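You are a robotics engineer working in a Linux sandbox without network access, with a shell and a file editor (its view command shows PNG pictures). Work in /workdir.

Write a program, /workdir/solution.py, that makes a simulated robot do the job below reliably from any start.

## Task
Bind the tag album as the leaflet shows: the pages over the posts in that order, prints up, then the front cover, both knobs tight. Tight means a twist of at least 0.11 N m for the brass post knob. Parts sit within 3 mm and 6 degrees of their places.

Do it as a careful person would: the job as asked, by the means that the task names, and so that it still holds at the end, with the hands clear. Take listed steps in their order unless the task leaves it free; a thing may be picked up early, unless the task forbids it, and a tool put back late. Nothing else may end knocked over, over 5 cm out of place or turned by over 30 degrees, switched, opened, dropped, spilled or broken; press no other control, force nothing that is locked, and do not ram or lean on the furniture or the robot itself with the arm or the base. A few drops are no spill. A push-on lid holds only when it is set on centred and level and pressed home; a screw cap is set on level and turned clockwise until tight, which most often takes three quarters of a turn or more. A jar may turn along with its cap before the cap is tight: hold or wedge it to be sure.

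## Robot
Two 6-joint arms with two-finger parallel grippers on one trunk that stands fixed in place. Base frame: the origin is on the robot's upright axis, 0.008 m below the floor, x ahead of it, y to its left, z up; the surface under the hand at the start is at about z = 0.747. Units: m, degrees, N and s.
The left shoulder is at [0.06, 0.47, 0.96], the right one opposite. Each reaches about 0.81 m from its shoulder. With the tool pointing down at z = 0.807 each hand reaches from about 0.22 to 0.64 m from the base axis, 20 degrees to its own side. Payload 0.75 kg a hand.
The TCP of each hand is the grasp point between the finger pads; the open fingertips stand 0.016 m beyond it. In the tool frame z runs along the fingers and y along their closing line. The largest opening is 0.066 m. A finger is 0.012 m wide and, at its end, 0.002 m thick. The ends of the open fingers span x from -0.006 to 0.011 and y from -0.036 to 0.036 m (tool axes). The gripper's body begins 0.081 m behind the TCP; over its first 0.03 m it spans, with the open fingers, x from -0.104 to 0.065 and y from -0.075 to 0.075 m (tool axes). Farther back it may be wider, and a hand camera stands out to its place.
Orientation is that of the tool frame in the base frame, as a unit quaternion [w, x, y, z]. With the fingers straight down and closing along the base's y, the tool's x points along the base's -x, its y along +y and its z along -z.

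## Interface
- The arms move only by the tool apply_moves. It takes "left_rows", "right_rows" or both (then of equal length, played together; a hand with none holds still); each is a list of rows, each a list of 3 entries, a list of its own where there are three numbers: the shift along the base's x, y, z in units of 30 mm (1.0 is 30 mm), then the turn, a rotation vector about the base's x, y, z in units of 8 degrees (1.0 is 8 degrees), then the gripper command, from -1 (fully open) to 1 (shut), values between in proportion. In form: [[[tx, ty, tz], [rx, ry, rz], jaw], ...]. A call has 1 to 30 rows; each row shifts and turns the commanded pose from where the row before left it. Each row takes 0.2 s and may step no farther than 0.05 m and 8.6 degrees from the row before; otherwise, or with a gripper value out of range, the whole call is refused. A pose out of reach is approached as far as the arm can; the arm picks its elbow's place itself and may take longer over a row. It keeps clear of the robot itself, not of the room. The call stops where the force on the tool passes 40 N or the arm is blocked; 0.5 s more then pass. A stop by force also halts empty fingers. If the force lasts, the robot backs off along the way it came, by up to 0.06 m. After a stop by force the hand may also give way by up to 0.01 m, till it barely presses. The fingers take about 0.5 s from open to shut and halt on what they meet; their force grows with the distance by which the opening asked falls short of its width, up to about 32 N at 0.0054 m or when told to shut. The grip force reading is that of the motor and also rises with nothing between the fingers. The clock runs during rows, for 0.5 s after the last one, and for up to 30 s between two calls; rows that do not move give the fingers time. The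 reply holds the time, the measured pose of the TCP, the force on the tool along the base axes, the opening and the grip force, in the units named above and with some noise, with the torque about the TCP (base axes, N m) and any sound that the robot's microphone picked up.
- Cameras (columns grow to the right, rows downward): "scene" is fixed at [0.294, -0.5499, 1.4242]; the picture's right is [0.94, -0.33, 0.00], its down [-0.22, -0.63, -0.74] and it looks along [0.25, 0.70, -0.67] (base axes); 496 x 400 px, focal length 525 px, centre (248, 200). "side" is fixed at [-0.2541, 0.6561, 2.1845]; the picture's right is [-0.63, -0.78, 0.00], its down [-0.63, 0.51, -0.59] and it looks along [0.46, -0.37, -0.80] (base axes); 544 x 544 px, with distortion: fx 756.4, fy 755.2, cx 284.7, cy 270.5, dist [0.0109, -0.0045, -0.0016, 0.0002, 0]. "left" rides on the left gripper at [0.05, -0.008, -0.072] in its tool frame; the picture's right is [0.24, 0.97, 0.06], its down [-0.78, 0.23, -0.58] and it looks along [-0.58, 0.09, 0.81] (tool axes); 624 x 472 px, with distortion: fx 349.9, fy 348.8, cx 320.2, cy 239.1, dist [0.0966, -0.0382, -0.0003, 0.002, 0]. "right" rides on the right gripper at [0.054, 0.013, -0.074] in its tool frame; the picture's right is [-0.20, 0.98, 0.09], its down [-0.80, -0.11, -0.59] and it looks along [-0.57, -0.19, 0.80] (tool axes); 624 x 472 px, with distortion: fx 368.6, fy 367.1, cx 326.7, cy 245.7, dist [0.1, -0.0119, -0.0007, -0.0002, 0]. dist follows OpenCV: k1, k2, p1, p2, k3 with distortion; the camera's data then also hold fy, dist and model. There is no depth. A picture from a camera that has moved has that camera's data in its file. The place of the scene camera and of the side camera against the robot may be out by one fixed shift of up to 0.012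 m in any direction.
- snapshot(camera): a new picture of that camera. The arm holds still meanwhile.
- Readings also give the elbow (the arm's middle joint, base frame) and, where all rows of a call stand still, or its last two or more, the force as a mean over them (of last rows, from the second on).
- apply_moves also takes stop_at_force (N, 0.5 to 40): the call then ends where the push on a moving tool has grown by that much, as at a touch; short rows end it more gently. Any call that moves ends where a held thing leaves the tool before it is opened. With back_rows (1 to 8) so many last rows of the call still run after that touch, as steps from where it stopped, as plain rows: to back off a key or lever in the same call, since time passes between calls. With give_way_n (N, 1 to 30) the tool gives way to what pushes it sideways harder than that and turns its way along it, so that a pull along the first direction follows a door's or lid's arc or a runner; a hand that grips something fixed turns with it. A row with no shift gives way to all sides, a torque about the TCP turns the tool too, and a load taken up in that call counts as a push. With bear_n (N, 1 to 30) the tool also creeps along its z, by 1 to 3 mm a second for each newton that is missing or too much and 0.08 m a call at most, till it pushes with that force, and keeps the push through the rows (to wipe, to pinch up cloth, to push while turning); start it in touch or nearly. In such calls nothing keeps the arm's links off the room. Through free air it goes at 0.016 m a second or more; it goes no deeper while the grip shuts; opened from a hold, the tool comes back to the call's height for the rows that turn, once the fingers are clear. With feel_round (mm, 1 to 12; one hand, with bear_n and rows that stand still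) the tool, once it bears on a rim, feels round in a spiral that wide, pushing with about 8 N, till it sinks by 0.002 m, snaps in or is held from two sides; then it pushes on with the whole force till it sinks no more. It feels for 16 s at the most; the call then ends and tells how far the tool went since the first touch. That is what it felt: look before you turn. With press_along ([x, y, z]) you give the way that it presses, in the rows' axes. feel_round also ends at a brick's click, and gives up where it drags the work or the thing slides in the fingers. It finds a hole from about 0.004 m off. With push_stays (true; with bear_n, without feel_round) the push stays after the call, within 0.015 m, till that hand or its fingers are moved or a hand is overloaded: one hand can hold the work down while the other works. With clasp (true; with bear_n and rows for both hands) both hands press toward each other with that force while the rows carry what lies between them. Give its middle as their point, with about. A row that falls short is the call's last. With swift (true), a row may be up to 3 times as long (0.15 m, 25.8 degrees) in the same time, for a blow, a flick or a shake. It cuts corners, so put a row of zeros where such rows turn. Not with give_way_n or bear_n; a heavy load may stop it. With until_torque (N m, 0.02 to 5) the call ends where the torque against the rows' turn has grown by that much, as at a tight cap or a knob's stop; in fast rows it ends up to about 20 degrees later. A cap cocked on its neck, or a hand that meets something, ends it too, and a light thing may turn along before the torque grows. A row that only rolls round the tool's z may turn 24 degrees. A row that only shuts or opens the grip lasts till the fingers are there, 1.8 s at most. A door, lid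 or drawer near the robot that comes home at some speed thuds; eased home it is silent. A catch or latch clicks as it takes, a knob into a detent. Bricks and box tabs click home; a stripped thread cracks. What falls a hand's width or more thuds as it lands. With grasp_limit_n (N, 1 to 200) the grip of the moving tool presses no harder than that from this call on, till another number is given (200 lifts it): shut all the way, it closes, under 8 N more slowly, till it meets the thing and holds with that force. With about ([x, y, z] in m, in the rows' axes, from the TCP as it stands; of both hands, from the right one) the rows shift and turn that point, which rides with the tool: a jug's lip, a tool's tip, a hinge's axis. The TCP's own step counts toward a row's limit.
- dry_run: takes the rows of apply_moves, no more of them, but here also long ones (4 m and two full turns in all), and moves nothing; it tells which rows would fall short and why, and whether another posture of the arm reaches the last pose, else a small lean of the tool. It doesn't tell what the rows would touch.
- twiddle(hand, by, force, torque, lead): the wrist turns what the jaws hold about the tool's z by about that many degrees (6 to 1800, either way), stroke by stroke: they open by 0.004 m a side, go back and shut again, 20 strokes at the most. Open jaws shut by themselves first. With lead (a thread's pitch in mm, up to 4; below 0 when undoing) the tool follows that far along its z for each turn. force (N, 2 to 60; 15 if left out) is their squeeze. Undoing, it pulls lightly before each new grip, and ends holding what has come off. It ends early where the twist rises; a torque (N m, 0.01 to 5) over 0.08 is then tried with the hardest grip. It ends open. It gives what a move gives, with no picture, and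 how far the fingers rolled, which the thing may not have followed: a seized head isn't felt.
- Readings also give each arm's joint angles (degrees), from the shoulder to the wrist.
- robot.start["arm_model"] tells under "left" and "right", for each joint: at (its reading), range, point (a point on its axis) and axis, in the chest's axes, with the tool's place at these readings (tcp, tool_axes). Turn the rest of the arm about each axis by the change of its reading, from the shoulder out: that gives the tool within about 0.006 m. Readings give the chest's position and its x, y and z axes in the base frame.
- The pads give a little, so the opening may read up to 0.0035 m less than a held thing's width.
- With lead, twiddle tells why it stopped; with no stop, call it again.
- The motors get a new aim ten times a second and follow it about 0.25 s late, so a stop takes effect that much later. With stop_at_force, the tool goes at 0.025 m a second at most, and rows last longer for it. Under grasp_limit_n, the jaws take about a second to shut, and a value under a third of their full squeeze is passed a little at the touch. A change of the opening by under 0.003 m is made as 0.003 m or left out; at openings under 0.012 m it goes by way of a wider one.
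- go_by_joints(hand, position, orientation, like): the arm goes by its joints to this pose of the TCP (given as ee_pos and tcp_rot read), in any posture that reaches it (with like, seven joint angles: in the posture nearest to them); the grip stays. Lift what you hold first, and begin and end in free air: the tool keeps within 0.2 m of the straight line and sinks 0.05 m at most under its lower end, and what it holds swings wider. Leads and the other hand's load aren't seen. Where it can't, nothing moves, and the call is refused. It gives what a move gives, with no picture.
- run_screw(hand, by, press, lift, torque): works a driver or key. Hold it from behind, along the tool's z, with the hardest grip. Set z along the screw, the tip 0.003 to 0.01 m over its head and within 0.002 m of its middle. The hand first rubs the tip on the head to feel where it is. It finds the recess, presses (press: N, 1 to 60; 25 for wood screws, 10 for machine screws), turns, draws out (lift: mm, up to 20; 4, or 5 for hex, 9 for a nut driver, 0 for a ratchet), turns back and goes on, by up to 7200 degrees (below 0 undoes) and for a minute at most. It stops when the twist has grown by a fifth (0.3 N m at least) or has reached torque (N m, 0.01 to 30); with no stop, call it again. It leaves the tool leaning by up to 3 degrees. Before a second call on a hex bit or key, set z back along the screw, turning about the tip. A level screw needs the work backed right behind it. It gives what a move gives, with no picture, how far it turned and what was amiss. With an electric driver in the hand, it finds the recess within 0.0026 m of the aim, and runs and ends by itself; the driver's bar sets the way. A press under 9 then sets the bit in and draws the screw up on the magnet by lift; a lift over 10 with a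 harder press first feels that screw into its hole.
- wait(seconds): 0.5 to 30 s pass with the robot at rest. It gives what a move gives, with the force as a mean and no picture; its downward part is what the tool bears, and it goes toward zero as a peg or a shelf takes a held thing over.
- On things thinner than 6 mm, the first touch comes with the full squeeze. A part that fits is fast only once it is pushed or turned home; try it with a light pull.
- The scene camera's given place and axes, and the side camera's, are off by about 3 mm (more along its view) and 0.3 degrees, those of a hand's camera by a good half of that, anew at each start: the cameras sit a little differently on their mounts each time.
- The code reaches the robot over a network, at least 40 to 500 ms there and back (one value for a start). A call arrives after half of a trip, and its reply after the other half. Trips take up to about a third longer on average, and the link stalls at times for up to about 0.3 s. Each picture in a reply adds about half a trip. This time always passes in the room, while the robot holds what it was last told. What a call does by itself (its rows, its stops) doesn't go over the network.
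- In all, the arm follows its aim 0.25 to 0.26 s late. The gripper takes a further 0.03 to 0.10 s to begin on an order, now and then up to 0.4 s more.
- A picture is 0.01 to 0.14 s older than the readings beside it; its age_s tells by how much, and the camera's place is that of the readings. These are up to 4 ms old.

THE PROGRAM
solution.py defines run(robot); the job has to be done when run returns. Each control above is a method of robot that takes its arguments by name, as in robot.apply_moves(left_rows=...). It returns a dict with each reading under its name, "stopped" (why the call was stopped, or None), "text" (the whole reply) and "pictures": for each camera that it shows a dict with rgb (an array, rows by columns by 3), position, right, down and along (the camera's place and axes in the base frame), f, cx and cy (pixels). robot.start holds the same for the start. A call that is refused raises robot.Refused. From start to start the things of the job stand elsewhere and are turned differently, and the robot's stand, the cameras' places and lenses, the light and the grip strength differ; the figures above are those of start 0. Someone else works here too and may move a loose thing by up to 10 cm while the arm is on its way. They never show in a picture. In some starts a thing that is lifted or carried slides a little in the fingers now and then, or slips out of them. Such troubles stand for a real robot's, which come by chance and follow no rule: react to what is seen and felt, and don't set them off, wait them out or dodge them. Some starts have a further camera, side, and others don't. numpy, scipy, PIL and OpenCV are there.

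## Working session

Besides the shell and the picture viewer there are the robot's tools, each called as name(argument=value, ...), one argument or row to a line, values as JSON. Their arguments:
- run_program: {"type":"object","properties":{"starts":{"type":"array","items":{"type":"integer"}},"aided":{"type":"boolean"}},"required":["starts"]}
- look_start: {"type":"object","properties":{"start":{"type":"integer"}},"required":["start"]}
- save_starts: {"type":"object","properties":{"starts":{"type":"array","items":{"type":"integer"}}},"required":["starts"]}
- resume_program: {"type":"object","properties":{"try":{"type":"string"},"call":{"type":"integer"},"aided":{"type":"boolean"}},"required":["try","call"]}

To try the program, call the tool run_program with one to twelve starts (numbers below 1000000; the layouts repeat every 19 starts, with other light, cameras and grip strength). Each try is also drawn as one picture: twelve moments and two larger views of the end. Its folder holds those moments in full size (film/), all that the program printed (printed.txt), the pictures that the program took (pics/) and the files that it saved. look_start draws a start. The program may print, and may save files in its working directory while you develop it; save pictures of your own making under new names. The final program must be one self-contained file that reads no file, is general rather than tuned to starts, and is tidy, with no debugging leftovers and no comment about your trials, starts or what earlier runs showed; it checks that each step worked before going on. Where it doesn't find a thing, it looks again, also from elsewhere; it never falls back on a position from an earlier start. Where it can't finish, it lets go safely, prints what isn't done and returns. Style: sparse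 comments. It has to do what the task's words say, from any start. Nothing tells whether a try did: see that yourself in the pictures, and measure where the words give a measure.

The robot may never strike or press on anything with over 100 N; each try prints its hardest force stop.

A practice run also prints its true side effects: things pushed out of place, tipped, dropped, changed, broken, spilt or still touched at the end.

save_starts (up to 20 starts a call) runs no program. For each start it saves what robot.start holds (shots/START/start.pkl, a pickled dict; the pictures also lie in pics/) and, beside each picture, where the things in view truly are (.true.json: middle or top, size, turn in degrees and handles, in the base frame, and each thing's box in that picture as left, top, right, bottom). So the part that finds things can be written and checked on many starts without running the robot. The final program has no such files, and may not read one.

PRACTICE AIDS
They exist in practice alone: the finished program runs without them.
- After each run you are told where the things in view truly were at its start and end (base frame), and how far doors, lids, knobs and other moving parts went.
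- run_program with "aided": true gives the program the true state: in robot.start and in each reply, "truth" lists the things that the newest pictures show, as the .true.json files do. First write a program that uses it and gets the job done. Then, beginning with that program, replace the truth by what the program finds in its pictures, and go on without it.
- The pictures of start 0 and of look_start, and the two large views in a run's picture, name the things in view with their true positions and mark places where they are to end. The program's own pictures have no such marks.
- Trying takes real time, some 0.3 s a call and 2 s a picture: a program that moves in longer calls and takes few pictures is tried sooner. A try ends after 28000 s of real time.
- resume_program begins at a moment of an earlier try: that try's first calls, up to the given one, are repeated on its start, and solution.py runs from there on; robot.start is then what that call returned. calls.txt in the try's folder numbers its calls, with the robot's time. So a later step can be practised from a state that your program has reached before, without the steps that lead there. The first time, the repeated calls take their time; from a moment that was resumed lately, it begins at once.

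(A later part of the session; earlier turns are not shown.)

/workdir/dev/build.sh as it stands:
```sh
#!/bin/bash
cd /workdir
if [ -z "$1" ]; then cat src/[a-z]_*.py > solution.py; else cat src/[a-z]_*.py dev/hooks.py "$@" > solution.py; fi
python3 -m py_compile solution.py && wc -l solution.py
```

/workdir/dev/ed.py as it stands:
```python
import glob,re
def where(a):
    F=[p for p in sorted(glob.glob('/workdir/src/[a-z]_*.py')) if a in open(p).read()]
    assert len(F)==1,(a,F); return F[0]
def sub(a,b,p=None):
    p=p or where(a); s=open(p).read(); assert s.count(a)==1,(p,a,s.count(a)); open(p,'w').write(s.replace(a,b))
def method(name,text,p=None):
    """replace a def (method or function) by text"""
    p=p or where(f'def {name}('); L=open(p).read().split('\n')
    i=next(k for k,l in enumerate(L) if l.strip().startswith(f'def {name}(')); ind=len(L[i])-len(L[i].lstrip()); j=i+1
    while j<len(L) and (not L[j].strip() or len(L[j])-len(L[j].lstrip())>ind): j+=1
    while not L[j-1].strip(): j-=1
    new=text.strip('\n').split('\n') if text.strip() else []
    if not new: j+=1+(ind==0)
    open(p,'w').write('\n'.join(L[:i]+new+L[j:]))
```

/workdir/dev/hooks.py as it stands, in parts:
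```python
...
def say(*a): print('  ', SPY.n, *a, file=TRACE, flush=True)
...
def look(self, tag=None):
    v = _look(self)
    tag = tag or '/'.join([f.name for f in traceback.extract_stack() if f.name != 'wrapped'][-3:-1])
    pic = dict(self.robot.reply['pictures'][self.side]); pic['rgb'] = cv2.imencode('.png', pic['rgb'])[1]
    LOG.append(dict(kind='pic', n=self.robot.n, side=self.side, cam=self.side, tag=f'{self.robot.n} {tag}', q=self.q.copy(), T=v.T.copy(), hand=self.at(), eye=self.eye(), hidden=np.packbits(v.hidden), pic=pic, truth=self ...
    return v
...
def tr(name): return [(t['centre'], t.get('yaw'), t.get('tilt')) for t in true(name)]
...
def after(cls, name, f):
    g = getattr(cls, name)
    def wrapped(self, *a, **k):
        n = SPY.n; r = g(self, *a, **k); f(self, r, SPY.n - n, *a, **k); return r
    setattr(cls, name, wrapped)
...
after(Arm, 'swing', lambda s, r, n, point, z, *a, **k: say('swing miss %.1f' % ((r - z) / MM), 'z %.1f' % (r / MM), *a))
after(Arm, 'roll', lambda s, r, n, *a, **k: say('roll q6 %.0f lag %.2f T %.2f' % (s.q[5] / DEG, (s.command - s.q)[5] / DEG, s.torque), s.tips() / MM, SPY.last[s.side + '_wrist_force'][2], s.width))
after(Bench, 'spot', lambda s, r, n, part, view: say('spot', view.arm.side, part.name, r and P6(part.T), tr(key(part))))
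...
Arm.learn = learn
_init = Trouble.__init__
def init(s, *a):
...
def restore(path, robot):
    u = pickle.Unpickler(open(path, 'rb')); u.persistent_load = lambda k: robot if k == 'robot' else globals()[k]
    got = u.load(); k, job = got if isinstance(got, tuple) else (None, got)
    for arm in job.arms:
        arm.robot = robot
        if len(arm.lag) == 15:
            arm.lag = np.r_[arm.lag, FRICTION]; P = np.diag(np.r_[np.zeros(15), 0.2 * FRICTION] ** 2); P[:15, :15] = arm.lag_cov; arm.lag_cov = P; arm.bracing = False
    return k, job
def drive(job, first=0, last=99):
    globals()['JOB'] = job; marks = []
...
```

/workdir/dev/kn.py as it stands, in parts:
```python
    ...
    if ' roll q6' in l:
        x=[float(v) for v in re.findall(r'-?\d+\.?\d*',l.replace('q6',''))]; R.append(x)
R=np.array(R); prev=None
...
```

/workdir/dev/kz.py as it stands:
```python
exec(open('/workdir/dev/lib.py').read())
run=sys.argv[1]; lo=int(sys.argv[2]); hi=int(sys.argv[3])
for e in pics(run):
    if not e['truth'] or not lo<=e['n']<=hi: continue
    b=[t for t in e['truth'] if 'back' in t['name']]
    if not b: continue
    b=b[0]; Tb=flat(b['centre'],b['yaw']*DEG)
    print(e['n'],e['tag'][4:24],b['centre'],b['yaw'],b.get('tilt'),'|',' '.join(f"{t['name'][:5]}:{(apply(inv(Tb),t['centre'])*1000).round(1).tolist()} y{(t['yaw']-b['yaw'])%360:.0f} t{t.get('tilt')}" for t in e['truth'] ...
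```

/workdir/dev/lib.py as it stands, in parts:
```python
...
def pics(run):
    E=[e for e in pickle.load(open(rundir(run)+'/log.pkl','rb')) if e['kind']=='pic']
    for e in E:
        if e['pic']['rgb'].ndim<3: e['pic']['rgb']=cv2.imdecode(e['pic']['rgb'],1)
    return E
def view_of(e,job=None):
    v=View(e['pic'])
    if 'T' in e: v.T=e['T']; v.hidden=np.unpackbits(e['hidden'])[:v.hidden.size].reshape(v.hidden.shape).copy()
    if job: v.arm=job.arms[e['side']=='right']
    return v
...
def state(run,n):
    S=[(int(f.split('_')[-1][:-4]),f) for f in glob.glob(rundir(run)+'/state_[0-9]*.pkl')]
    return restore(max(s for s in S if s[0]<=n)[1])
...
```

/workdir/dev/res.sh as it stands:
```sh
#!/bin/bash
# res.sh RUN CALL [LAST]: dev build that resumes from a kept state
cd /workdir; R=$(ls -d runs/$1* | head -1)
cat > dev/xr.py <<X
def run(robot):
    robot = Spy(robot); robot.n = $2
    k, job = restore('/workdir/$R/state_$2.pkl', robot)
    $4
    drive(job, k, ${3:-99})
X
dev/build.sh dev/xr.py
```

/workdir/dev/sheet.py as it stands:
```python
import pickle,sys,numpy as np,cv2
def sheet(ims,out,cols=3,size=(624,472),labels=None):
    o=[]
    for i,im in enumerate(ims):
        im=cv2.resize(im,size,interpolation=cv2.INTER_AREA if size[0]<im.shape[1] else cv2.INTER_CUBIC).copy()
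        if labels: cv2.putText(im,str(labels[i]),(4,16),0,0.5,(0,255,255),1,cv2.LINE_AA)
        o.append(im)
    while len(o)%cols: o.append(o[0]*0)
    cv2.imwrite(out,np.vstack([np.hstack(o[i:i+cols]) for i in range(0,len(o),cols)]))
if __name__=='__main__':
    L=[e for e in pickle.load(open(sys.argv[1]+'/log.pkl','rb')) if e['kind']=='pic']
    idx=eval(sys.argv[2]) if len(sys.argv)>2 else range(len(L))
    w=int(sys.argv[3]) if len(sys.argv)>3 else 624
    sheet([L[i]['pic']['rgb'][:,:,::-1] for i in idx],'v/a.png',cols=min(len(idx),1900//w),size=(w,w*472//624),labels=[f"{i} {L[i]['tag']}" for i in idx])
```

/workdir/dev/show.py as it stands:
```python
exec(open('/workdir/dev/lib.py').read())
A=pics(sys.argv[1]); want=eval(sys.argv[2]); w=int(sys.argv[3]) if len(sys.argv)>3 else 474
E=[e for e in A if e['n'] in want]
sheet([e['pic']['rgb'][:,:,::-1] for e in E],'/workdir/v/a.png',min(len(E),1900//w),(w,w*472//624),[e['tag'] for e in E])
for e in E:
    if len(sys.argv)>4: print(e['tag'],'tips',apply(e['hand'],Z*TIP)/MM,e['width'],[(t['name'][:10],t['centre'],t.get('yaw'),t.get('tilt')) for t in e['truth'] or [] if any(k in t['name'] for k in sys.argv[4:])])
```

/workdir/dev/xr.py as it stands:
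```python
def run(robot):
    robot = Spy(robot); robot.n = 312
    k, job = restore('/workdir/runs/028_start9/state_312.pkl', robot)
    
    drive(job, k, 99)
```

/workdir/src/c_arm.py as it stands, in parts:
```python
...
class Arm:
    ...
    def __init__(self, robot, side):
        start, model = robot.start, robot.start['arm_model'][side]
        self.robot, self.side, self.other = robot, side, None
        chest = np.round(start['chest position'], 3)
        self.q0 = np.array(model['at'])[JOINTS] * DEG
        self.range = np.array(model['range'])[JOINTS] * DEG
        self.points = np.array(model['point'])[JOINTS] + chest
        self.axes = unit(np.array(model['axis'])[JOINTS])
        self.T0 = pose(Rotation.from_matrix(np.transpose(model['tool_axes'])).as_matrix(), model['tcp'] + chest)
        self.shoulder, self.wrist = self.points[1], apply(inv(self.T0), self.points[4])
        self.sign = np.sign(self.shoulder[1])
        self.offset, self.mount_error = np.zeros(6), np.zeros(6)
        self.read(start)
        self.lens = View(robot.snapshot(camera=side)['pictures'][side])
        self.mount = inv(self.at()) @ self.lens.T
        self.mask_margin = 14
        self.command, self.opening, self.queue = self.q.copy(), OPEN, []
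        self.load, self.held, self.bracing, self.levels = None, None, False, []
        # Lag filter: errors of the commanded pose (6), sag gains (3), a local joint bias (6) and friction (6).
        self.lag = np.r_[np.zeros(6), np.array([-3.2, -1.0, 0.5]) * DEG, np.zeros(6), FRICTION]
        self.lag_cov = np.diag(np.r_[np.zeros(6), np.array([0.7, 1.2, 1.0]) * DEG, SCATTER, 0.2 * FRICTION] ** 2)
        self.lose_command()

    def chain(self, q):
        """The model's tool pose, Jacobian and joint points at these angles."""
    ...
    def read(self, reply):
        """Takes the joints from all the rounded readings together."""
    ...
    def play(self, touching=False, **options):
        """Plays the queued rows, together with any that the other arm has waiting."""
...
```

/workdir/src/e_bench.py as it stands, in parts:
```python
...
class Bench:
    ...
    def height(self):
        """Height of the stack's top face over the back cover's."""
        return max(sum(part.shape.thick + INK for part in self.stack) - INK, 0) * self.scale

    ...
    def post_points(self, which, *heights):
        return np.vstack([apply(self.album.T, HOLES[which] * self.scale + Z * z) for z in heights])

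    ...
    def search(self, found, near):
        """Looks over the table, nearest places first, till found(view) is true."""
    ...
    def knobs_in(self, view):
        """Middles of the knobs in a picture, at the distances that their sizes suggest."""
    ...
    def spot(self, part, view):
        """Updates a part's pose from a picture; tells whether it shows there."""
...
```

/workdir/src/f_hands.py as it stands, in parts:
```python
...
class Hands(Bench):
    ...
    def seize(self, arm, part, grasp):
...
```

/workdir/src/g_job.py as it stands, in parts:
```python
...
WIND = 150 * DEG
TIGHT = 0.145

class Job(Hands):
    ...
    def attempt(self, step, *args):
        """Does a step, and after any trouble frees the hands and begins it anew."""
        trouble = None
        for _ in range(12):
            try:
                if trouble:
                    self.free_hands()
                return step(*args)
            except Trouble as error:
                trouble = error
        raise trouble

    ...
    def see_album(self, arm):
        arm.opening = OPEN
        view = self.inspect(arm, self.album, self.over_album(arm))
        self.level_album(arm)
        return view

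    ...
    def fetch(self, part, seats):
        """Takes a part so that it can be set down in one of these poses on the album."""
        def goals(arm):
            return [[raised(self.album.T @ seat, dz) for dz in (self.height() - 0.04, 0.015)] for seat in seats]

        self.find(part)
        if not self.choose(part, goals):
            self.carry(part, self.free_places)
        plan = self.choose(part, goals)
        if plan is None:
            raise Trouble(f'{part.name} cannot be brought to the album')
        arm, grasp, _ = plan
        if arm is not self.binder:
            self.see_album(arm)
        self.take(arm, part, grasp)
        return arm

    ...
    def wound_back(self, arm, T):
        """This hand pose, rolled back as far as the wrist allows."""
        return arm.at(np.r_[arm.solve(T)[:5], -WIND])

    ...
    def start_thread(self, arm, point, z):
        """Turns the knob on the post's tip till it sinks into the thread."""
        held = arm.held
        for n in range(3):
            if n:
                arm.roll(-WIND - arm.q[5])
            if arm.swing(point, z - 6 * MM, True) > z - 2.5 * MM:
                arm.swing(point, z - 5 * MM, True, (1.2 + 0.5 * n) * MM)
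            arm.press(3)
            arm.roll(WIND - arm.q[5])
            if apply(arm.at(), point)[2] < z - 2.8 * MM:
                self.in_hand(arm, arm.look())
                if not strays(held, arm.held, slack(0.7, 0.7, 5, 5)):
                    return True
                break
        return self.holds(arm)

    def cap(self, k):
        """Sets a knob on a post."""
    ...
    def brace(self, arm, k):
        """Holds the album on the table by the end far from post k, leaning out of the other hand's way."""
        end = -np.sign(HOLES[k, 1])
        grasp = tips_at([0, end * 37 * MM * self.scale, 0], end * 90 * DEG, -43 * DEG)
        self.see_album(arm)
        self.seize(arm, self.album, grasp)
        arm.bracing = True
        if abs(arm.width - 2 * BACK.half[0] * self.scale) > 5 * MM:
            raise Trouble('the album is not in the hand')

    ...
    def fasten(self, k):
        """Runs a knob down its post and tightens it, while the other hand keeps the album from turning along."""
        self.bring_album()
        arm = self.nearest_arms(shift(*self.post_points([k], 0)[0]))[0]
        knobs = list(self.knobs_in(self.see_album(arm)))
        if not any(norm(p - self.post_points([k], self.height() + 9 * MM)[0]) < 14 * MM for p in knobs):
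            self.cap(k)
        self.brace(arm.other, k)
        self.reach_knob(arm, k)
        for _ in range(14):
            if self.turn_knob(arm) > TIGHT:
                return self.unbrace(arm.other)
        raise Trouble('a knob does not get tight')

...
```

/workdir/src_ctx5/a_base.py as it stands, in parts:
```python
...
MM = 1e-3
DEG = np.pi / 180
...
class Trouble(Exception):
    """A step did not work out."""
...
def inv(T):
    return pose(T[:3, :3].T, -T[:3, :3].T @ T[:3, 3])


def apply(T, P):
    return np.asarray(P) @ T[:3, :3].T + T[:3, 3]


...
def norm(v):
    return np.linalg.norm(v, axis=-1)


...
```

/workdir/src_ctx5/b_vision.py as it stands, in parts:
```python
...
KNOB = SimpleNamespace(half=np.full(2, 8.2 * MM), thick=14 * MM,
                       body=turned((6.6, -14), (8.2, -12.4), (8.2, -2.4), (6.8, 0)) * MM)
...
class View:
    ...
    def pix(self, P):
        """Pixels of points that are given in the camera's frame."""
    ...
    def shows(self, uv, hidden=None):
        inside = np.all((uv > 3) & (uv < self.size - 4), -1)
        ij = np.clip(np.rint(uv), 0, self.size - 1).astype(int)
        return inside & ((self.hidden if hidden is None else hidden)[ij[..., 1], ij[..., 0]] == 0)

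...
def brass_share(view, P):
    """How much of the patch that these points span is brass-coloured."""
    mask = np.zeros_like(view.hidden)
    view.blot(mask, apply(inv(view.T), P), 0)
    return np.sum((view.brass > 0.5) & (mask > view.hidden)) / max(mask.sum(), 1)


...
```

View /workdir/runs/029_start9/film.png

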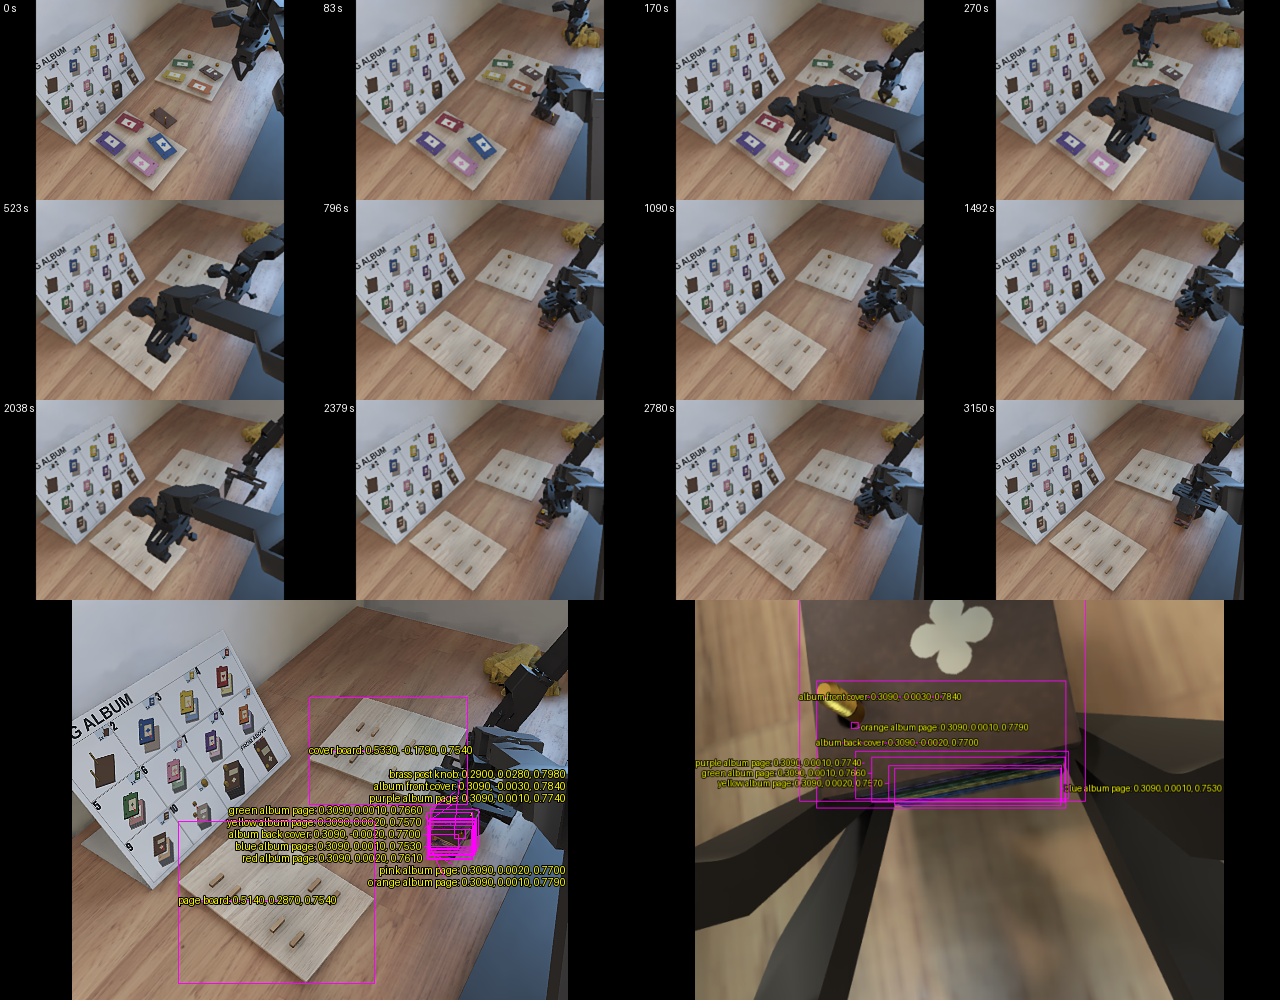

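```bash
cd /workdir && python3 dev/kz.py 029_start9 350 960 | cut -c1-200 | uniq -f2; python3 - <<'E'
exec(open('/workdir/dev/lib.py').read())
job=state('028_start9',312)
for a in job.arms: print(a.side,a.chain(a.q)[1][3:,5])
import re
R=np.array([[float(v) for v in re.findall(r'-?\d+\.?\d*',l.replace('q6',''))] for l in open('runs/029_start9/trace.txt') if ' roll q6' in l])
R=R[(R[:,0]>387)&(R[:,0]<782)]
f=(R[:,2]>0)&(R[:,-1]<.02); b=(R[:,2]<0)&(R[:,-1]<.02); o=R[:,-1]>.03
for m in (f,b,o): print(m.sum(),R[m,3].mean(),R[m,3].std(),R[m,2].mean(),R[m,7].mean())
E
```

```text
351 offer/see_posts [0.29, 0.001, 0.77] -1.0 0 | album:[-1.0, 1.0, 14.0] y1 t0 brass:[321.5, -255.4, -9.0] y270 t0 brass:[-29.5, 28.5, 45.0] y326 t0
357 fasten/cap [0.29, 0.001, 0.77] -1.0 0 | album:[-1.0, 1.0, 14.0] y1 t0 brass:[321.5, -255.4, -9.0] y270 t0 brass:[-18.5, 30.7, 35.0] y325 t0
361 cap/start_thread [0.288, -0.001, 0.771] -3.0 1 | album:[-1.1, 0.9, 13.0] y0 t1 brass:[332.1, -241.9, -10.0] y272 t0 brass:[-18.7, 31.1, 27.0] y27 t1
364 start_thread/holds [0.288, -0.002, 0.771] -3.0 1 | album:[-1.1, 0.9, 14.0] y0 t1 brass:[332.1, -241.0, -10.0] y272 t0 brass:[-18.7, 31.1, 27.0] y27 t1
370 see_album/inspect [0.288, -0.001, 0.77] -3.0 0 | album:[-0.1, 1.0, 14.0] y0 t0 brass:[332.1, -241.9, -9.0] y272 t0 brass:[-18.7, 31.1, 28.0] y27 t0
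381 fasten/reach_knob [0.288, -0.001, 0.77] -3.0 0 | album:[-0.1, 1.0, 14.0] y0 t0 brass:[332.1, -241.9, -9.0] y272 t0 brass:[-17.7, 31.1, 28.0] y27 t0
576 see_album/inspect [0.288, 0.0, 0.77] -4.0 0 | album:[-0.1, 1.0, 14.0] y0 t0 brass:[336.4, -237.1, -9.0] y273 t0 brass:[-18.2, 30.8, 28.0] y276 t0
591 fasten/reach_knob [0.288, 0.001, 0.77] -4.0 0 | album:[0.0, 0.0, 14.0] y0 t0 brass:[336.4, -238.1, -9.0] y273 t0 brass:[-17.2, 30.9, 28.0] y276 t0
790 see_album/inspect [0.288, 0.001, 0.77] -5.0 0 | album:[0.0, 0.0, 14.0] y0 t0 brass:[340.5, -232.2, -9.0] y274 t0 brass:[-17.7, 30.6, 28.0] y168 t0
804 carry/take [0.288, 0.001, 0.77] -5.0 0 | album:[0.0, 0.0, 14.0] y0 t0 brass:[340.6, -233.2, -9.0] y274 t0 brass:[-17.7, 30.6, 28.0] y168 t0
807 carry/put [0.288, 0.001, 0.77] -5.0 0 | album:[0.0, 0.0, 14.0] y0 t0 brass:[3.9, -148.2, 55.0] y274 t1 brass:[-17.7, 30.6, 28.0] y168 t0
816 see_album/inspect [0.288, 0.001, 0.77] -5.0 0 | album:[0.0, 0.0, 14.0] y0 t0 brass:[2.2, -151.4, -17.0] y274 t0 brass:[-17.7, 30.6, 28.0] y168 t0
827 fetch/take [0.288, 0.001, 0.77] -5.0 0 | album:[0.0, 0.0, 14.0] y0 t0 brass:[2.0, -149.4, -17.0] y274 t0 brass:[-17.7, 30.6, 28.0] y168 t0
831 offer/see_posts [0.288, 0.001, 0.77] -5.0 0 | album:[0.0, 0.0, 14.0] y0 t0 brass:[-30.5, 27.4, 44.0] y133 t0 brass:[-17.7, 30.6, 28.0] y168 t0
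833 offer/see_posts [0.288, 0.001, 0.77] -5.0 0 | album:[0.0, 0.0, 14.0] y0 t0 brass:[-31.2, 24.4, 42.0] y133 t0 brass:[-18.7, 30.5, 29.0] y171 t3
837 free_hands/put [0.288, 0.001, 0.77] -5.0 0 | album:[0.0, 0.0, 14.0] y0 t0 brass:[4.9, -148.1, 53.0] y184 t0 brass:[-17.7, 30.6, 28.0] y171 t0
847 see_album/inspect [0.288, 0.001, 0.77] -5.0 0 | album:[0.0, 0.0, 14.0] y0 t0 brass:[4.8, -147.1, -17.0] y184 t0 brass:[-17.7, 30.6, 28.0] y171 t0
861 fetch/take [0.288, 0.001, 0.77] -5.0 0 | album:[0.0, 0.0, 14.0] y0 t0 brass:[4.8, -146.1, -17.0] y184 t0 brass:[-17.7, 30.6, 28.0] y171 t0
865 offer/see_posts [0.288, 0.001, 0.77] -5.0 0 | album:[0.0, 0.0, 14.0] y0 t0 brass:[-28.5, 27.6, 45.0] y44 t0 brass:[-17.7, 30.6, 28.0] y171 t0
867 offer/see_posts [0.288, 0.001, 0.77] -5.0 0 | album:[0.0, 0.0, 14.0] y0 t0 brass:[-31.2, 24.4, 42.0] y43 t1 brass:[-18.7, 30.5, 29.0] y172 t4
874 fasten/cap [0.288, 0.001, 0.77] -5.0 0 | album:[0.0, 0.0, 14.0] y0 t0 brass:[-15.4, 38.8, 45.0] y43 t1 brass:[-17.7, 30.6, 28.0] y173 t0
883 cap/start_thread [0.266, 0.014, 0.77] -2.0 0 | album:[1.0, 1.0, 13.0] y0 t2 brass:[13.0, 28.5, 22.0] y106 t0 brass:[-18.1, 31.4, 28.0] y203 t0
886 start_thread/holds [0.266, 0.014, 0.77] -2.0 0 | album:[1.0, 1.0, 14.0] y0 t0 brass:[12.9, 30.5, 25.0] y105 t1 brass:[-18.1, 31.4, 28.0] y203 t0
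892 see_album/inspect [0.253, 0.014, 0.77] 8.0 0 | album:[0.1, 1.0, 14.0] y0 t0 brass:[14.2, 29.3, 23.0] y104 t0 brass:[-18.9, 30.9, 28.0] y202 t0
904 carry/put [0.288, 0.004, 0.781] 5.0 12 | album:[1.3, 2.9, 13.0] y0 t12 brass:[15.0, 33.8, 15.0] y105 t12 brass:[-17.0, 35.6, 23.0] y202 t12
911 see_album/inspect [0.291, 0.001, 0.77] -2.0 0 | album:[-0.0, 1.0, 14.0] y0 t0 brass:[14.0, 29.5, 23.0] y104 t0 brass:[-18.1, 30.4, 28.0] y202 t0
925 fasten/reach_knob [0.293, 0.003, 0.77] -2.0 0 | album:[0.0, -0.0, 14.0] y0 t0 brass:[14.0, 28.5, 23.0] y104 t0 brass:[-18.1, 30.4, 28.0] y202 t0
948 see_album/inspect [0.299, 0.001, 0.77] -4.0 0 | album:[0.0, 0.0, 14.0] y359 t0 brass:[14.1, 28.1, 23.0] y103 t0 brass:[-18.2, 30.8, 28.0] y204 t0
left [0.   0.03 1.  ]
right [-0.06  0.02 -1.  ]
251 -0.012111553784860557 0.02839539245591078 0.5298804780876494 3.333864541832669
35 0.02685714285714286 0.02314814754346182 -0.49742857142857144 3.991428571428571
27 0.00037037037037037057 0.02284918046694397 -0.7707407407407407 1.1259259259259258
```

```bash
cd /workdir && python3 dev/show.py 029_start9 "(333,370,372,375,381,576,790,911)" 474; cat > dev/t41.py <<'E'
exec(open('/workdir/dev/lib.py').read())
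for run in sys.argv[1:]:
    job=state(run,10000); out={0:[],1:[]}
    for e in pics(run):
        if not e['truth'] or not ('see_album' in e['tag'] or '_knob' in e['tag']): continue
        b=[t for t in e['truth'] if 'back' in t['name']]; f=[t for t in e['truth'] if 'front' in t['name']]
        if not b or not f or norm(np.subtract(b[0]['centre'],f[0]['centre']))>.02: continue
        v=view_of(e,job); job.album.T=e['album']
        if not job.spot(job.album,v): continue
        for k in (0,1):
            p=job.post_points([k],job.height()+16*MM)[0]
            on=any(norm(np.subtract(t['centre'],p)[:2])<.008 for t in e['truth'] if 'knob' in t['name'])
            P=p+KNOB.body*job.scale
            out[on].append((round(brass_share(v,P),2),round(v.shows(v.pix(apply(inv(v.T),P))).mean(),1),e['n']))
    print(run,'bare',[tuple(map(float,x)) for x in sorted(out[0])[-3:]],'on',[tuple(map(float,x)) for x in sorted(out[1])[:4]])
E
python3 dev/t41.py 029_start9 028_start9 028_start11 028_start12 026_start6 026_start7 026_start8 027_start3
```

```text
029_start9 bare [(0.13, 1.0, 591.0), (0.13, 1.0, 925.0), (0.13, 1.0, 1379.0)] on [(0.0, 0.0, 892.0), (0.54, 1.0, 1125.0), (0.58, 1.0, 847.0), (0.59, 1.0, 790.0)]
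028_start9 bare [(0.12, 1.0, 413.0), (0.12, 1.0, 423.0), (0.12, 1.0, 445.0)] on [(0.0, 0.0, 695.0), (0.0, 0.0, 714.0), (0.0, 0.0, 735.0), (0.0, 0.0, 755.0)]
028_start11 bare [(0.1, 1.0, 804.0), (0.1, 1.0, 850.0), (0.1, 1.0, 872.0)] on [(0.77, 1.0, 613.0), (0.79, 1.0, 708.0), (0.79, 1.0, 732.0), (0.79, 1.0, 804.0)]
028_start12 bare [(0.86, 1.0, 608.0), (0.88, 1.0, 895.0), (0.89, 1.0, 557.0)] on [(0.72, 1.0, 684.0), (0.72, 1.0, 726.0), (0.74, 1.0, 714.0), (0.75, 1.0, 812.0)]
026_start6 bare [(0.11, 1.0, 491.0), (0.12, 1.0, 335.0), (0.12, 1.0, 509.0)] on [(0.15, 0.1, 731.0), (0.43, 0.8, 561.0), (0.44, 0.8, 604.0), (0.45, 0.9, 645.0)]
026_start7 bare [(0.11, 1.0, 580.0), (0.11, 1.0, 624.0), (0.12, 1.0, 389.0)] on [(0.49, 0.6, 817.0), (0.54, 0.6, 660.0), (0.59, 0.7, 799.0), (0.64, 0.7, 776.0)]
026_start8 bare [(0.1, 1.0, 376.0), (0.12, 1.0, 368.0), (0.12, 1.0, 376.0)] on [(0.0, 0.0, 755.0), (0.72, 1.0, 612.0), (0.72, 1.0, 631.0), (0.72, 1.0, 653.0)]
027_start3 bare [(0.12, 0.6, 494.0), (0.12, 1.0, 479.0), (0.12, 1.0, 666.0)] on [(0.0, 0.0, 700.0), (0.0, 0.0, 719.0), (0.0, 0.0, 738.0), (0.0, 0.0, 757.0)]
```

View /workdir/v/a.png

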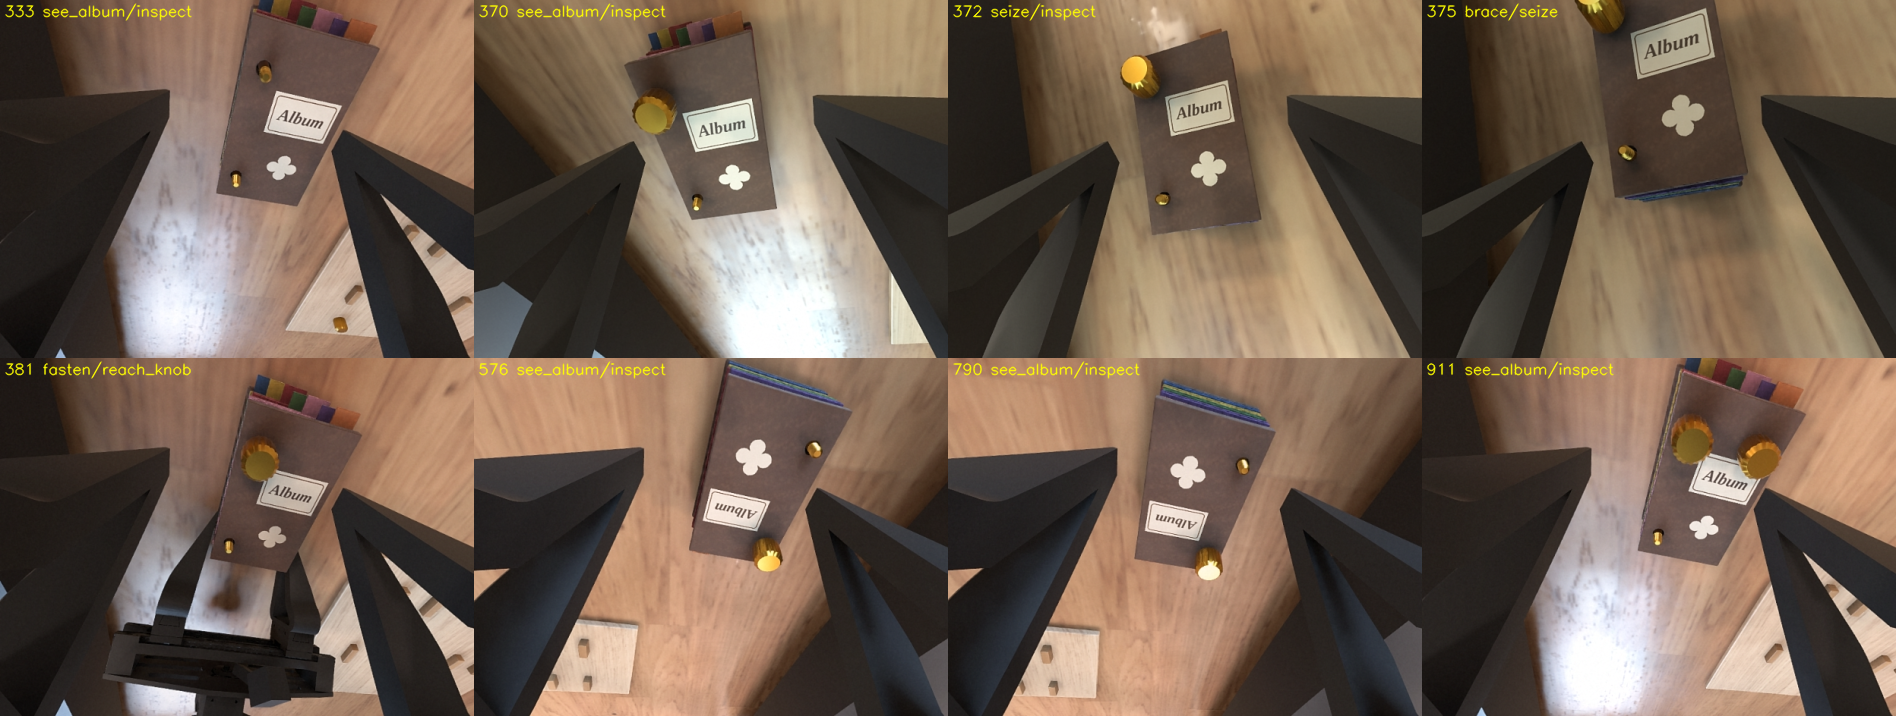

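```bash
cd /workdir && python3 - <<'E'
exec(open('/workdir/dev/ed.py').read())
method('roll','''
    def winding(self):
        """How far the wrist is rolled clockwise from its middle."""
        return self.q[5] * self.spin

    def roll(self, angle):
        n = int(abs(angle) / (23 * DEG)) + 1
        turn = self.chain(self.command)[0][:3, 2] * angle / n
        self.command = self.command + np.r_[np.zeros(5), angle * self.spin]
        self.queue += [[[0, 0, 0], (turn / (8 * DEG)).tolist()]] * n
        self.play(True)
''')
sub("        self.sign = np.sign(self.shoulder[1])\n","        self.sign, self.spin = np.sign([self.shoulder[1], self.axes[5] @ self.T0[:3, 2]])\n")
s=open('src/g_job.py').read().replace('arm.q[5]','arm.winding()').replace("[:5], -WIND])","[:5], -WIND * arm.spin])"); open('src/g_job.py','w').write(s)
sub("""        knobs = list(self.knobs_in(self.see_album(arm)))
        if not any(norm(p - self.post_points([k], self.height() + 9 * MM)[0]) < 14 * MM for p in knobs):
            self.cap(k)
""","""        view = self.see_album(arm.other)
        if brass_share(view, self.post_points([k], self.height() + 16 * MM) + KNOB.body * self.scale) < 0.28:
            self.cap(k)
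            self.see_album(arm.other)
""")
sub("""        self.see_album(arm)
        self.seize(arm, self.album, grasp)""","""        self.seize(arm, self.album, grasp)""")
s=open('dev/hooks.py').read()
s=s.replace("arm.bracing = False\n","arm.bracing = False\n        arm.spin = -arm.sign\n").replace("s.q[5] / DEG, (s.command - s.q)[5] / DEG","s.winding() / DEG, (s.command - s.q)[5] * s.spin / DEG")
s=s.replace("_init = Trouble.__init__","""def peek(s, r, n, arm, *a):
    if SPY.start.get('truth'):
        arm.look('peek'); say('peek', tr('knob'), tr('back'), tr('front'))
after(Job, 'turn_knob', peek)
_init = Trouble.__init__""")
open('dev/hooks.py','w').write(s)
E
sed -i 's/for _ in range(12):/for _ in range(TRIES):/; s/^TIGHT = 0.145/TIGHT = 0.145\nTRIES = 12/' src/g_job.py
dev/res.sh 028_start9 312 99 "globals()['TRIES']=2"
```

```text
1832 solution.py
```

resume_program(
  try="028_start9",
  call=312,
  aided=true,
)

```text
start 9: the program ran to its end; ended at 993 s after 335 calls; force stops 1, the hardest at 40 N; side effects: none; picture: runs/030_start9/film.png
truly, at the start (base frame, m): album back cover middle [0.509, 0.129, 0.77], turned -103.0 degrees; blue album page middle [0.44, 0.246, 0.764], turned -110.0 degrees; yellow album page middle [0.595, -0.088, 0.764], turned -77.0 degrees; red album page middle [0.588, 0.229, 0.764], turned 94.0 degrees; green album page middle [0.602, -0.19, 0.764], turned 115.0 degrees; pink album page middle [0.451, 0.336, 0.764], turned 84.0 degrees; purple album page middle [0.594, 0.335, 0.764], turned -96.0 degrees; orange album page middle [0.461, -0.091, 0.764], turned 91.0 degrees; album front cover middle [0.464, -0.2, 0.764], turned -106.0 degrees; brass post knob middle [0.607, -0.26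, 0.761], turned -91.0 degrees; brass post knob middle [0.466, -0.275, 0.761], turned 106.0 degrees; cover board middle [0.533, -0.179, 0.754], turned -87.0 degrees; page board middle [0.514, 0.287, 0.754], turned -95.0 degrees
truly, at the end (base frame, m): album back cover middle [0.317, 0.019, 0.77], turned 6.0 degrees; blue album page middle [0.317, 0.023, 0.753], turned 5.0 degrees; yellow album page middle [0.317, 0.023, 0.757], turned 5.0 degrees; red album page middle [0.317, 0.024, 0.762], turned 6.0 degrees; green album page middle [0.316, 0.022, 0.766], turned 5.0 degrees; pink album page middle [0.316, 0.023, 0.77], turned 5.0 degrees; purple album page middle [0.317, 0.022, 0.775], turned 6.0 degrees; orange album page middle [0.317, 0.024, 0.779], turned 7.0 degrees; album front cover middle [0.317, 0.021, 0.784], turned 8.0 degrees; brass post knob middle [0.302, -0.013, 0.795], turned 56.0 degrees; brass post knob middle [0.296, 0.048, 0.793], turned 97.0 degrees; cover board middle [0.533, -0.179, 0.754], turned -87.0 degrees; yellow t-shirt middle [0.377, -0.629, 0.773], its own corners (two of the hem, then the upper outer ends) [[0.441, -0.644, 0.747], [0.408, -0.558, 0.747], [0.376, -0.533, 0.747], [0.425, -0.709, 0.747]], the middle of its top edge [0.276, -0.613, 0.747], 20% lying open; page board middle [0.514, 0.287, 0.754], turned -95.0 degrees
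marks [312, 500] clock 993.1
358 holds True
495 twist 0.210 idle 0.027 l
640 !! stopped in row 12 (right hand): the force on the tool passed its limit at 40 N (the readin []
640 TROUBLE the right arm was stopped: stopped in row 12 (right hand): the force o ['turn_knob', 'roll', 'play']
647 TROUBLE the album has moved ['fasten', 'see_album', 'level_album']
647 GAVE UP the album has moved
```

```bash
cd /workdir && cat > dev/kn.py <<'E'
import sys,re,glob,numpy as np
for run in sys.argv[1:]:
  for d in sorted(glob.glob(f'/workdir/runs/{run}*')):
    print(d[14:]); R=[]; prev=None
    for l in open(d+'/trace.txt'):
        if ' roll q6' in l: R.append([float(v) for v in re.findall(r'-?\d+\.?\d*',l.replace('q6',''))])
        elif ' peek ' in l:
            n=l.split()[0]; k,b,f=eval('('+l.split(' peek ')[1].replace('] [','],[')+')'); r=np.array(R); R=[]
            r=r[np.flatnonzero(r[:,-1]>.02)[-1]+1:] if (r[:,-1]>.02).any() else r
            k=min(k,key=lambda t:np.hypot(*(np.array(t[0][:2])*1000-r[-1,4:6]))); y=k[1]-b[0][1]; roll=r[-1,1]+150
            print(n,'roll %d'%roll,'knob',None if prev is None else int((prev-y+20)%360-20),'z',k[0][2],'alb',b[0][0][:2],b[0][1],'T',' '.join('%d'%round(100*t) for t in r[:-1,3]),'| tips',(r[:,4:7].mean(0)).round(1),'+-',(np.ptp(r[:,4:7],axis=0)/2).round(1),'w %.1f'%(1000*r[:,-1].min()),tw)
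            prev=y
        elif ' twist ' in l: tw=l.split('twist ')[1].strip()
        elif re.search('TROUBLE|holds|start (T|F)|^== 1[0-9]',l): print(l.strip()[:130])
E
python3 dev/kn.py 030
```

```text
030_start9
== 10 screwing the first knob on call 312 clock 523.0
358 holds True
358 start True 7 depth 3.6
395 roll 300 knob None z 0.797 alb [0.292, 0.002] -1.0 T 2 4 6 2 7 -1 0 0 -4 | tips [274.9  35.7 791.7] +- [0.1 0.3 0.3] w 15.7 0.000 idle 0.022 l
409 roll 300 knob 299 z 0.796 alb [0.292, 0.002] -1.0 T 2 6 3 4 7 3 -1 4 3 | tips [274.6  35.5 791.2] +- [0.3 0.1 0.4] w 15.7 0.000 idle 0.027 l
423 roll 300 knob 300 z 0.796 alb [0.292, 0.002] -1.0 T 5 1 1 3 1 1 -1 -1 0 | tips [274.4  35.6 791.5] +- [0.3 0.3 0.4] w 15.7 0.000 idle 0.023 l
440 roll 300 knob 299 z 0.795 alb [0.292, 0.002] -1.0 T 10 4 4 7 3 1 8 5 -3 -4 -1 -1 | tips [274.4  35.6 790.7] +- [0.2 0.2 0.4] w 15.7 0.000 idle 0.023 l
454 roll 300 knob 298 z 0.795 alb [0.291, 0.003] -1.0 T 6 3 3 7 3 1 0 0 -1 | tips [273.7  36.1 789.4] +- [0.3 0.2 0.5] w 15.7 0.000 idle 0.023 l
468 roll 301 knob 299 z 0.794 alb [0.291, 0.003] -1.0 T 6 3 3 2 7 0 1 -1 -3 | tips [273.   36.5 787.9] +- [0.5 0.5 1.2] w 15.7 0.000 idle 0.023 l
482 roll 301 knob 290 z 0.793 alb [0.29, 0.004] -1.0 T 5 8 3 5 5 2 5 5 4 | tips [272.7  36.7 786.6] +- [0.3 0.5 1.4] w 15.7 0.000 idle 0.027 l
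496 roll 79 knob 10 z 0.793 alb [0.287, 0.005] -1.0 T 11 5 18 22 21 18 14 22 27 | tips [276.5  38.7 789.1] +- [1.2 0.3 0.6] w 15.4 0.210 idle 0.027 l
== 11 screwing the second knob on call 500 clock 779.0
558 start True 4 depth 3.8
594 roll 300 knob 202 z 0.797 alb [0.29, 0.002] -2.0 T 5 3 7 7 -3 4 -1 -1 7 | tips [270.  -28.4 789.1] +- [2.7 2.3 0.4] w 15.0 0.000 idle 0.027 r
611 roll 300 knob 293 z 0.796 alb [0.29, 0.003] -2.0 T 0 5 10 6 5 5 0 -3 1 -1 -1 5 | tips [271.1 -28.9 787.8] +- [2.3 2.9 0.4] w 15.4 0.000 idle 0.027 r
625 roll 301 knob 296 z 0.796 alb [0.29, 0.003] -3.0 T 1 4 3 6 -1 -1 1 3 -1 | tips [270.5 -28.6 787.2] +- [2.  2.2 0.4] w 15.4 0.000 idle 0.026 r
639 roll 300 knob 297 z 0.795 alb [0.29, 0.003] -3.0 T 3 7 4 2 4 0 -1 0 2 | tips [270.7 -28.2 786.8] +- [1.9 2.1 0.7] w 15.4 0.000 idle 0.025 r
640 TROUBLE the right arm was stopped: stopped in row 12 (right hand): the force o ['turn_knob', 'roll', 'play']
647 TROUBLE the album has moved ['fasten', 'see_album', 'level_album']
```

```bash
cd /workdir; grep -n "" runs/030_start9/trace.txt | sed -n '/== 11/,$p' | grep -v peek | cut -d: -f2- | cut -c1-190 | sed -n '20,68p;84,110p'; python3 dev/show.py 030_start9 "[395,468,482,496]+list(range(565,640))" 474
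```

```text
   544 in_hand True 0.0157 [1.67 0.01 4.78] up [ 0.03 -0.  ] [ 281.64 -150.51  758.88] yaw -0.1 tilt 0.5 [([0.28, -0.149, 0.753], -91.0, 0), ([0.27, 0.036, 0.793], 90.0, 0)]
   548 in_hand True 0.0157 [1.43 0.02 4.77] up [ 0.03 -0.  ] [256.76 -30.23 819.96] yaw -143.2 tilt 0.1 [([0.257, -0.029, 0.814], 126.0, 1), ([0.27, 0.036, 0.793], 90.0, 0)]
   548 posts calls 3 [288.34   3.82 749.72] yaw -0.1 tilt 0.0 (array([33]), 0.69, 0.1) [([0.288, 0.005, 0.77], -1.0, 0)]
   549 aim calls 0 [ 0.24 -0.3  -0.04]
   550 swing miss 1.1 z 798.7
   553 aim calls 3 [-0.09 -0.25 -0.24]
   554 in_hand True 0.0157 [1.51 0.02 4.77] up [ 0.03 -0.  ] [270.82 -25.5  811.5 ] yaw -143.0 tilt 0.7 [([0.271, -0.024, 0.805], 126.0, 1), ([0.27, 0.036, 0.793], 90.0, 0)]
   555 swing miss 2.7 z 790.4 True
   557 roll q6 149 lag 0.79 T 0.04 [269.07 -28.77 792.6 ] 5.1 0.0157
   558 in_hand True 0.0157 [1.27 0.03 4.77] up [ 0.03 -0.  ] [268.78 -27.81 803.72] yaw -83.1 tilt 0.3 [([0.269, -0.026, 0.798], -174.0, 0), ([0.271, 0.036, 0.793], 89.0, 0)]
   558 start True 4 depth 3.8
   559 swing miss 1.4 z 790.0 True
   564 spot left the back cover [287.89   7.16 749.84] yaw -1.0 tilt 0.0 [([0.288, 0.004, 0.77], -2.0, 0)]
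   566 spot left the back cover [288.74   7.46 750.68] yaw -1.1 tilt 0.0 [([0.288, 0.004, 0.77], -2.0, 0)]
   569 aim calls 1 [ 0.61 -0.53 -0.06]
   570 spot left the back cover [289.     7.83 750.48] yaw -1.1 tilt 0.0 [([0.288, 0.004, 0.77], -2.0, 0)]
   571 swing miss -3.4 z 780.6 True
   573 swing miss -1.2 z 747.3 True
   576 spot right the back cover [289.72   3.38 749.19] yaw -1.4 tilt 0.0 [([0.289, 0.003, 0.77], -2.0, 0)]
   578 aim calls 1 [-0.01 -0.35  0.1 ]
   579 swing miss -1.0 z 795.7
   580 swing miss 1.0 z 792.7 True
   581 roll q6 -150 lag -0.46 T -0.02 [271.08 -26.16 789.6 ] 2.4 0.036
   583 roll q6 -117 lag 1.13 T 0.05 [272.9  -28.07 789.45] 4.8 0.0154
   584 roll q6 -83 lag 0.61 T 0.03 [272.36 -29.78 789.49] 2.4 0.015
   585 roll q6 -49 lag 1.10 T 0.07 [271.33 -30.67 789.27] 7.2 0.015
   586 roll q6 -15 lag 0.67 T 0.07 [269.9  -30.9  789.07] 6.3 0.015
   587 roll q6 19 lag 0.73 T -0.03 [267.96 -29.91 789.17] 4.3 0.015
   588 roll q6 53 lag 0.68 T 0.04 [267.46 -28.54 788.99] 0.9 0.015
   589 roll q6 87 lag 0.79 T -0.01 [268.38 -27.24 788.91] 0.4 0.015
   590 roll q6 121 lag 0.71 T -0.01 [269.41 -26.36 788.98] 0.2 0.015
   591 roll q6 150 lag 0.90 T 0.07 [270.19 -26.22 788.78] 0.0 0.015
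   592 roll q6 150 lag -0.06 T -0.03 [270.06 -26.29 788.79] -0.7 0.015
   593 twist 0.000 idle 0.027 r
   595 roll q6 -149 lag -1.01 T -0.03 [271.9  -27.72 788.11] 1.0 0.036
   597 roll q6 -117 lag 0.56 T -0.00 [273.26 -29.08 788.12] 1.7 0.0154
   598 roll q6 -83 lag 0.68 T 0.05 [273.02 -30.35 788.16] 5.2 0.0154
   599 roll q6 -49 lag 0.86 T 0.10 [272.35 -31.26 788.05] 7.0 0.0154
   600 roll q6 -43 lag 0.77 T 0.06 [272.08 -31.26 788.  ] 5.5 0.0154
   601 roll q6 -37 lag 0.99 T 0.05 [272.03 -31.15 788.01] 6.4 0.0154
   602 roll q6 -31 lag 0.69 T 0.05 [271.71 -31.18 788.06] 5.2 0.0154
   603 roll q6 3 lag 0.88 T 0.00 [269.97 -30.64 788.13] 3.5 0.0154
   604 roll q6 37 lag 0.78 T -0.03 [269.03 -29.68 787.47] 9.2 0.0154
   605 roll q6 71 lag 0.78 T 0.01 [268.73 -27.7  787.64] 7.9 0.0154
   606 roll q6 105 lag 0.77 T -0.01 [269.45 -26.08 787.32] 6.8 0.0154
   607 roll q6 139 lag 0.65 T -0.01 [270.75 -25.42 787.41] 0.7 0.0154
   608 roll q6 150 lag 0.53 T 0.05 [271.09 -25.47 787.39] 1.3 0.0154
   609 roll q6 150 lag -0.46 T -0.03 [270.42 -25.95 787.54] 2.8 0.0154
   610 twist 0.000 idle 0.027 r
   630 roll q6 -49 lag 0.96 T 0.04 [271.65 -30.29 787.64] 3.6 0.0154
   631 roll q6 -16 lag 1.16 T 0.02 [270.39 -30.24 787.14] 3.6 0.0154
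   632 roll q6 18 lag 1.56 T 0.04 [269.63 -29.62 786.6 ] 11.5 0.0154
   633 roll q6 52 lag 1.48 T -0.00 [269.07 -28.49 786.44] 10.0 0.0154
   634 roll q6 87 lag 0.98 T -0.01 [269.52 -27.21 786.45] 9.0 0.0154
   635 roll q6 121 lag 0.37 T 0.00 [270.02 -26.1  786.56] 2.2 0.0154
   636 roll q6 150 lag 0.08 T 0.02 [271.04 -26.27 786.27] 0.8 0.0154
   637 roll q6 150 lag -0.92 T -0.02 [271.04 -26.27 786.27] 1.8 0.0154
   638 twist 0.000 idle 0.025 r
640 !! stopped in row 12 (right hand): the force on the tool passed its limit at 40 N (the readin []
640 TROUBLE the right arm was stopped: stopped in row 12 (right hand): the force o ['turn_knob', 'roll', 'play']
   647 spot left the back cover [317.58  22.56 750.97] yaw 7.8 tilt 0.0 [([0.317, 0.019, 0.77], 6.0, 0)]
647 TROUBLE the album has moved ['fasten', 'see_album', 'level_album']
647 GAVE UP the album has moved
```

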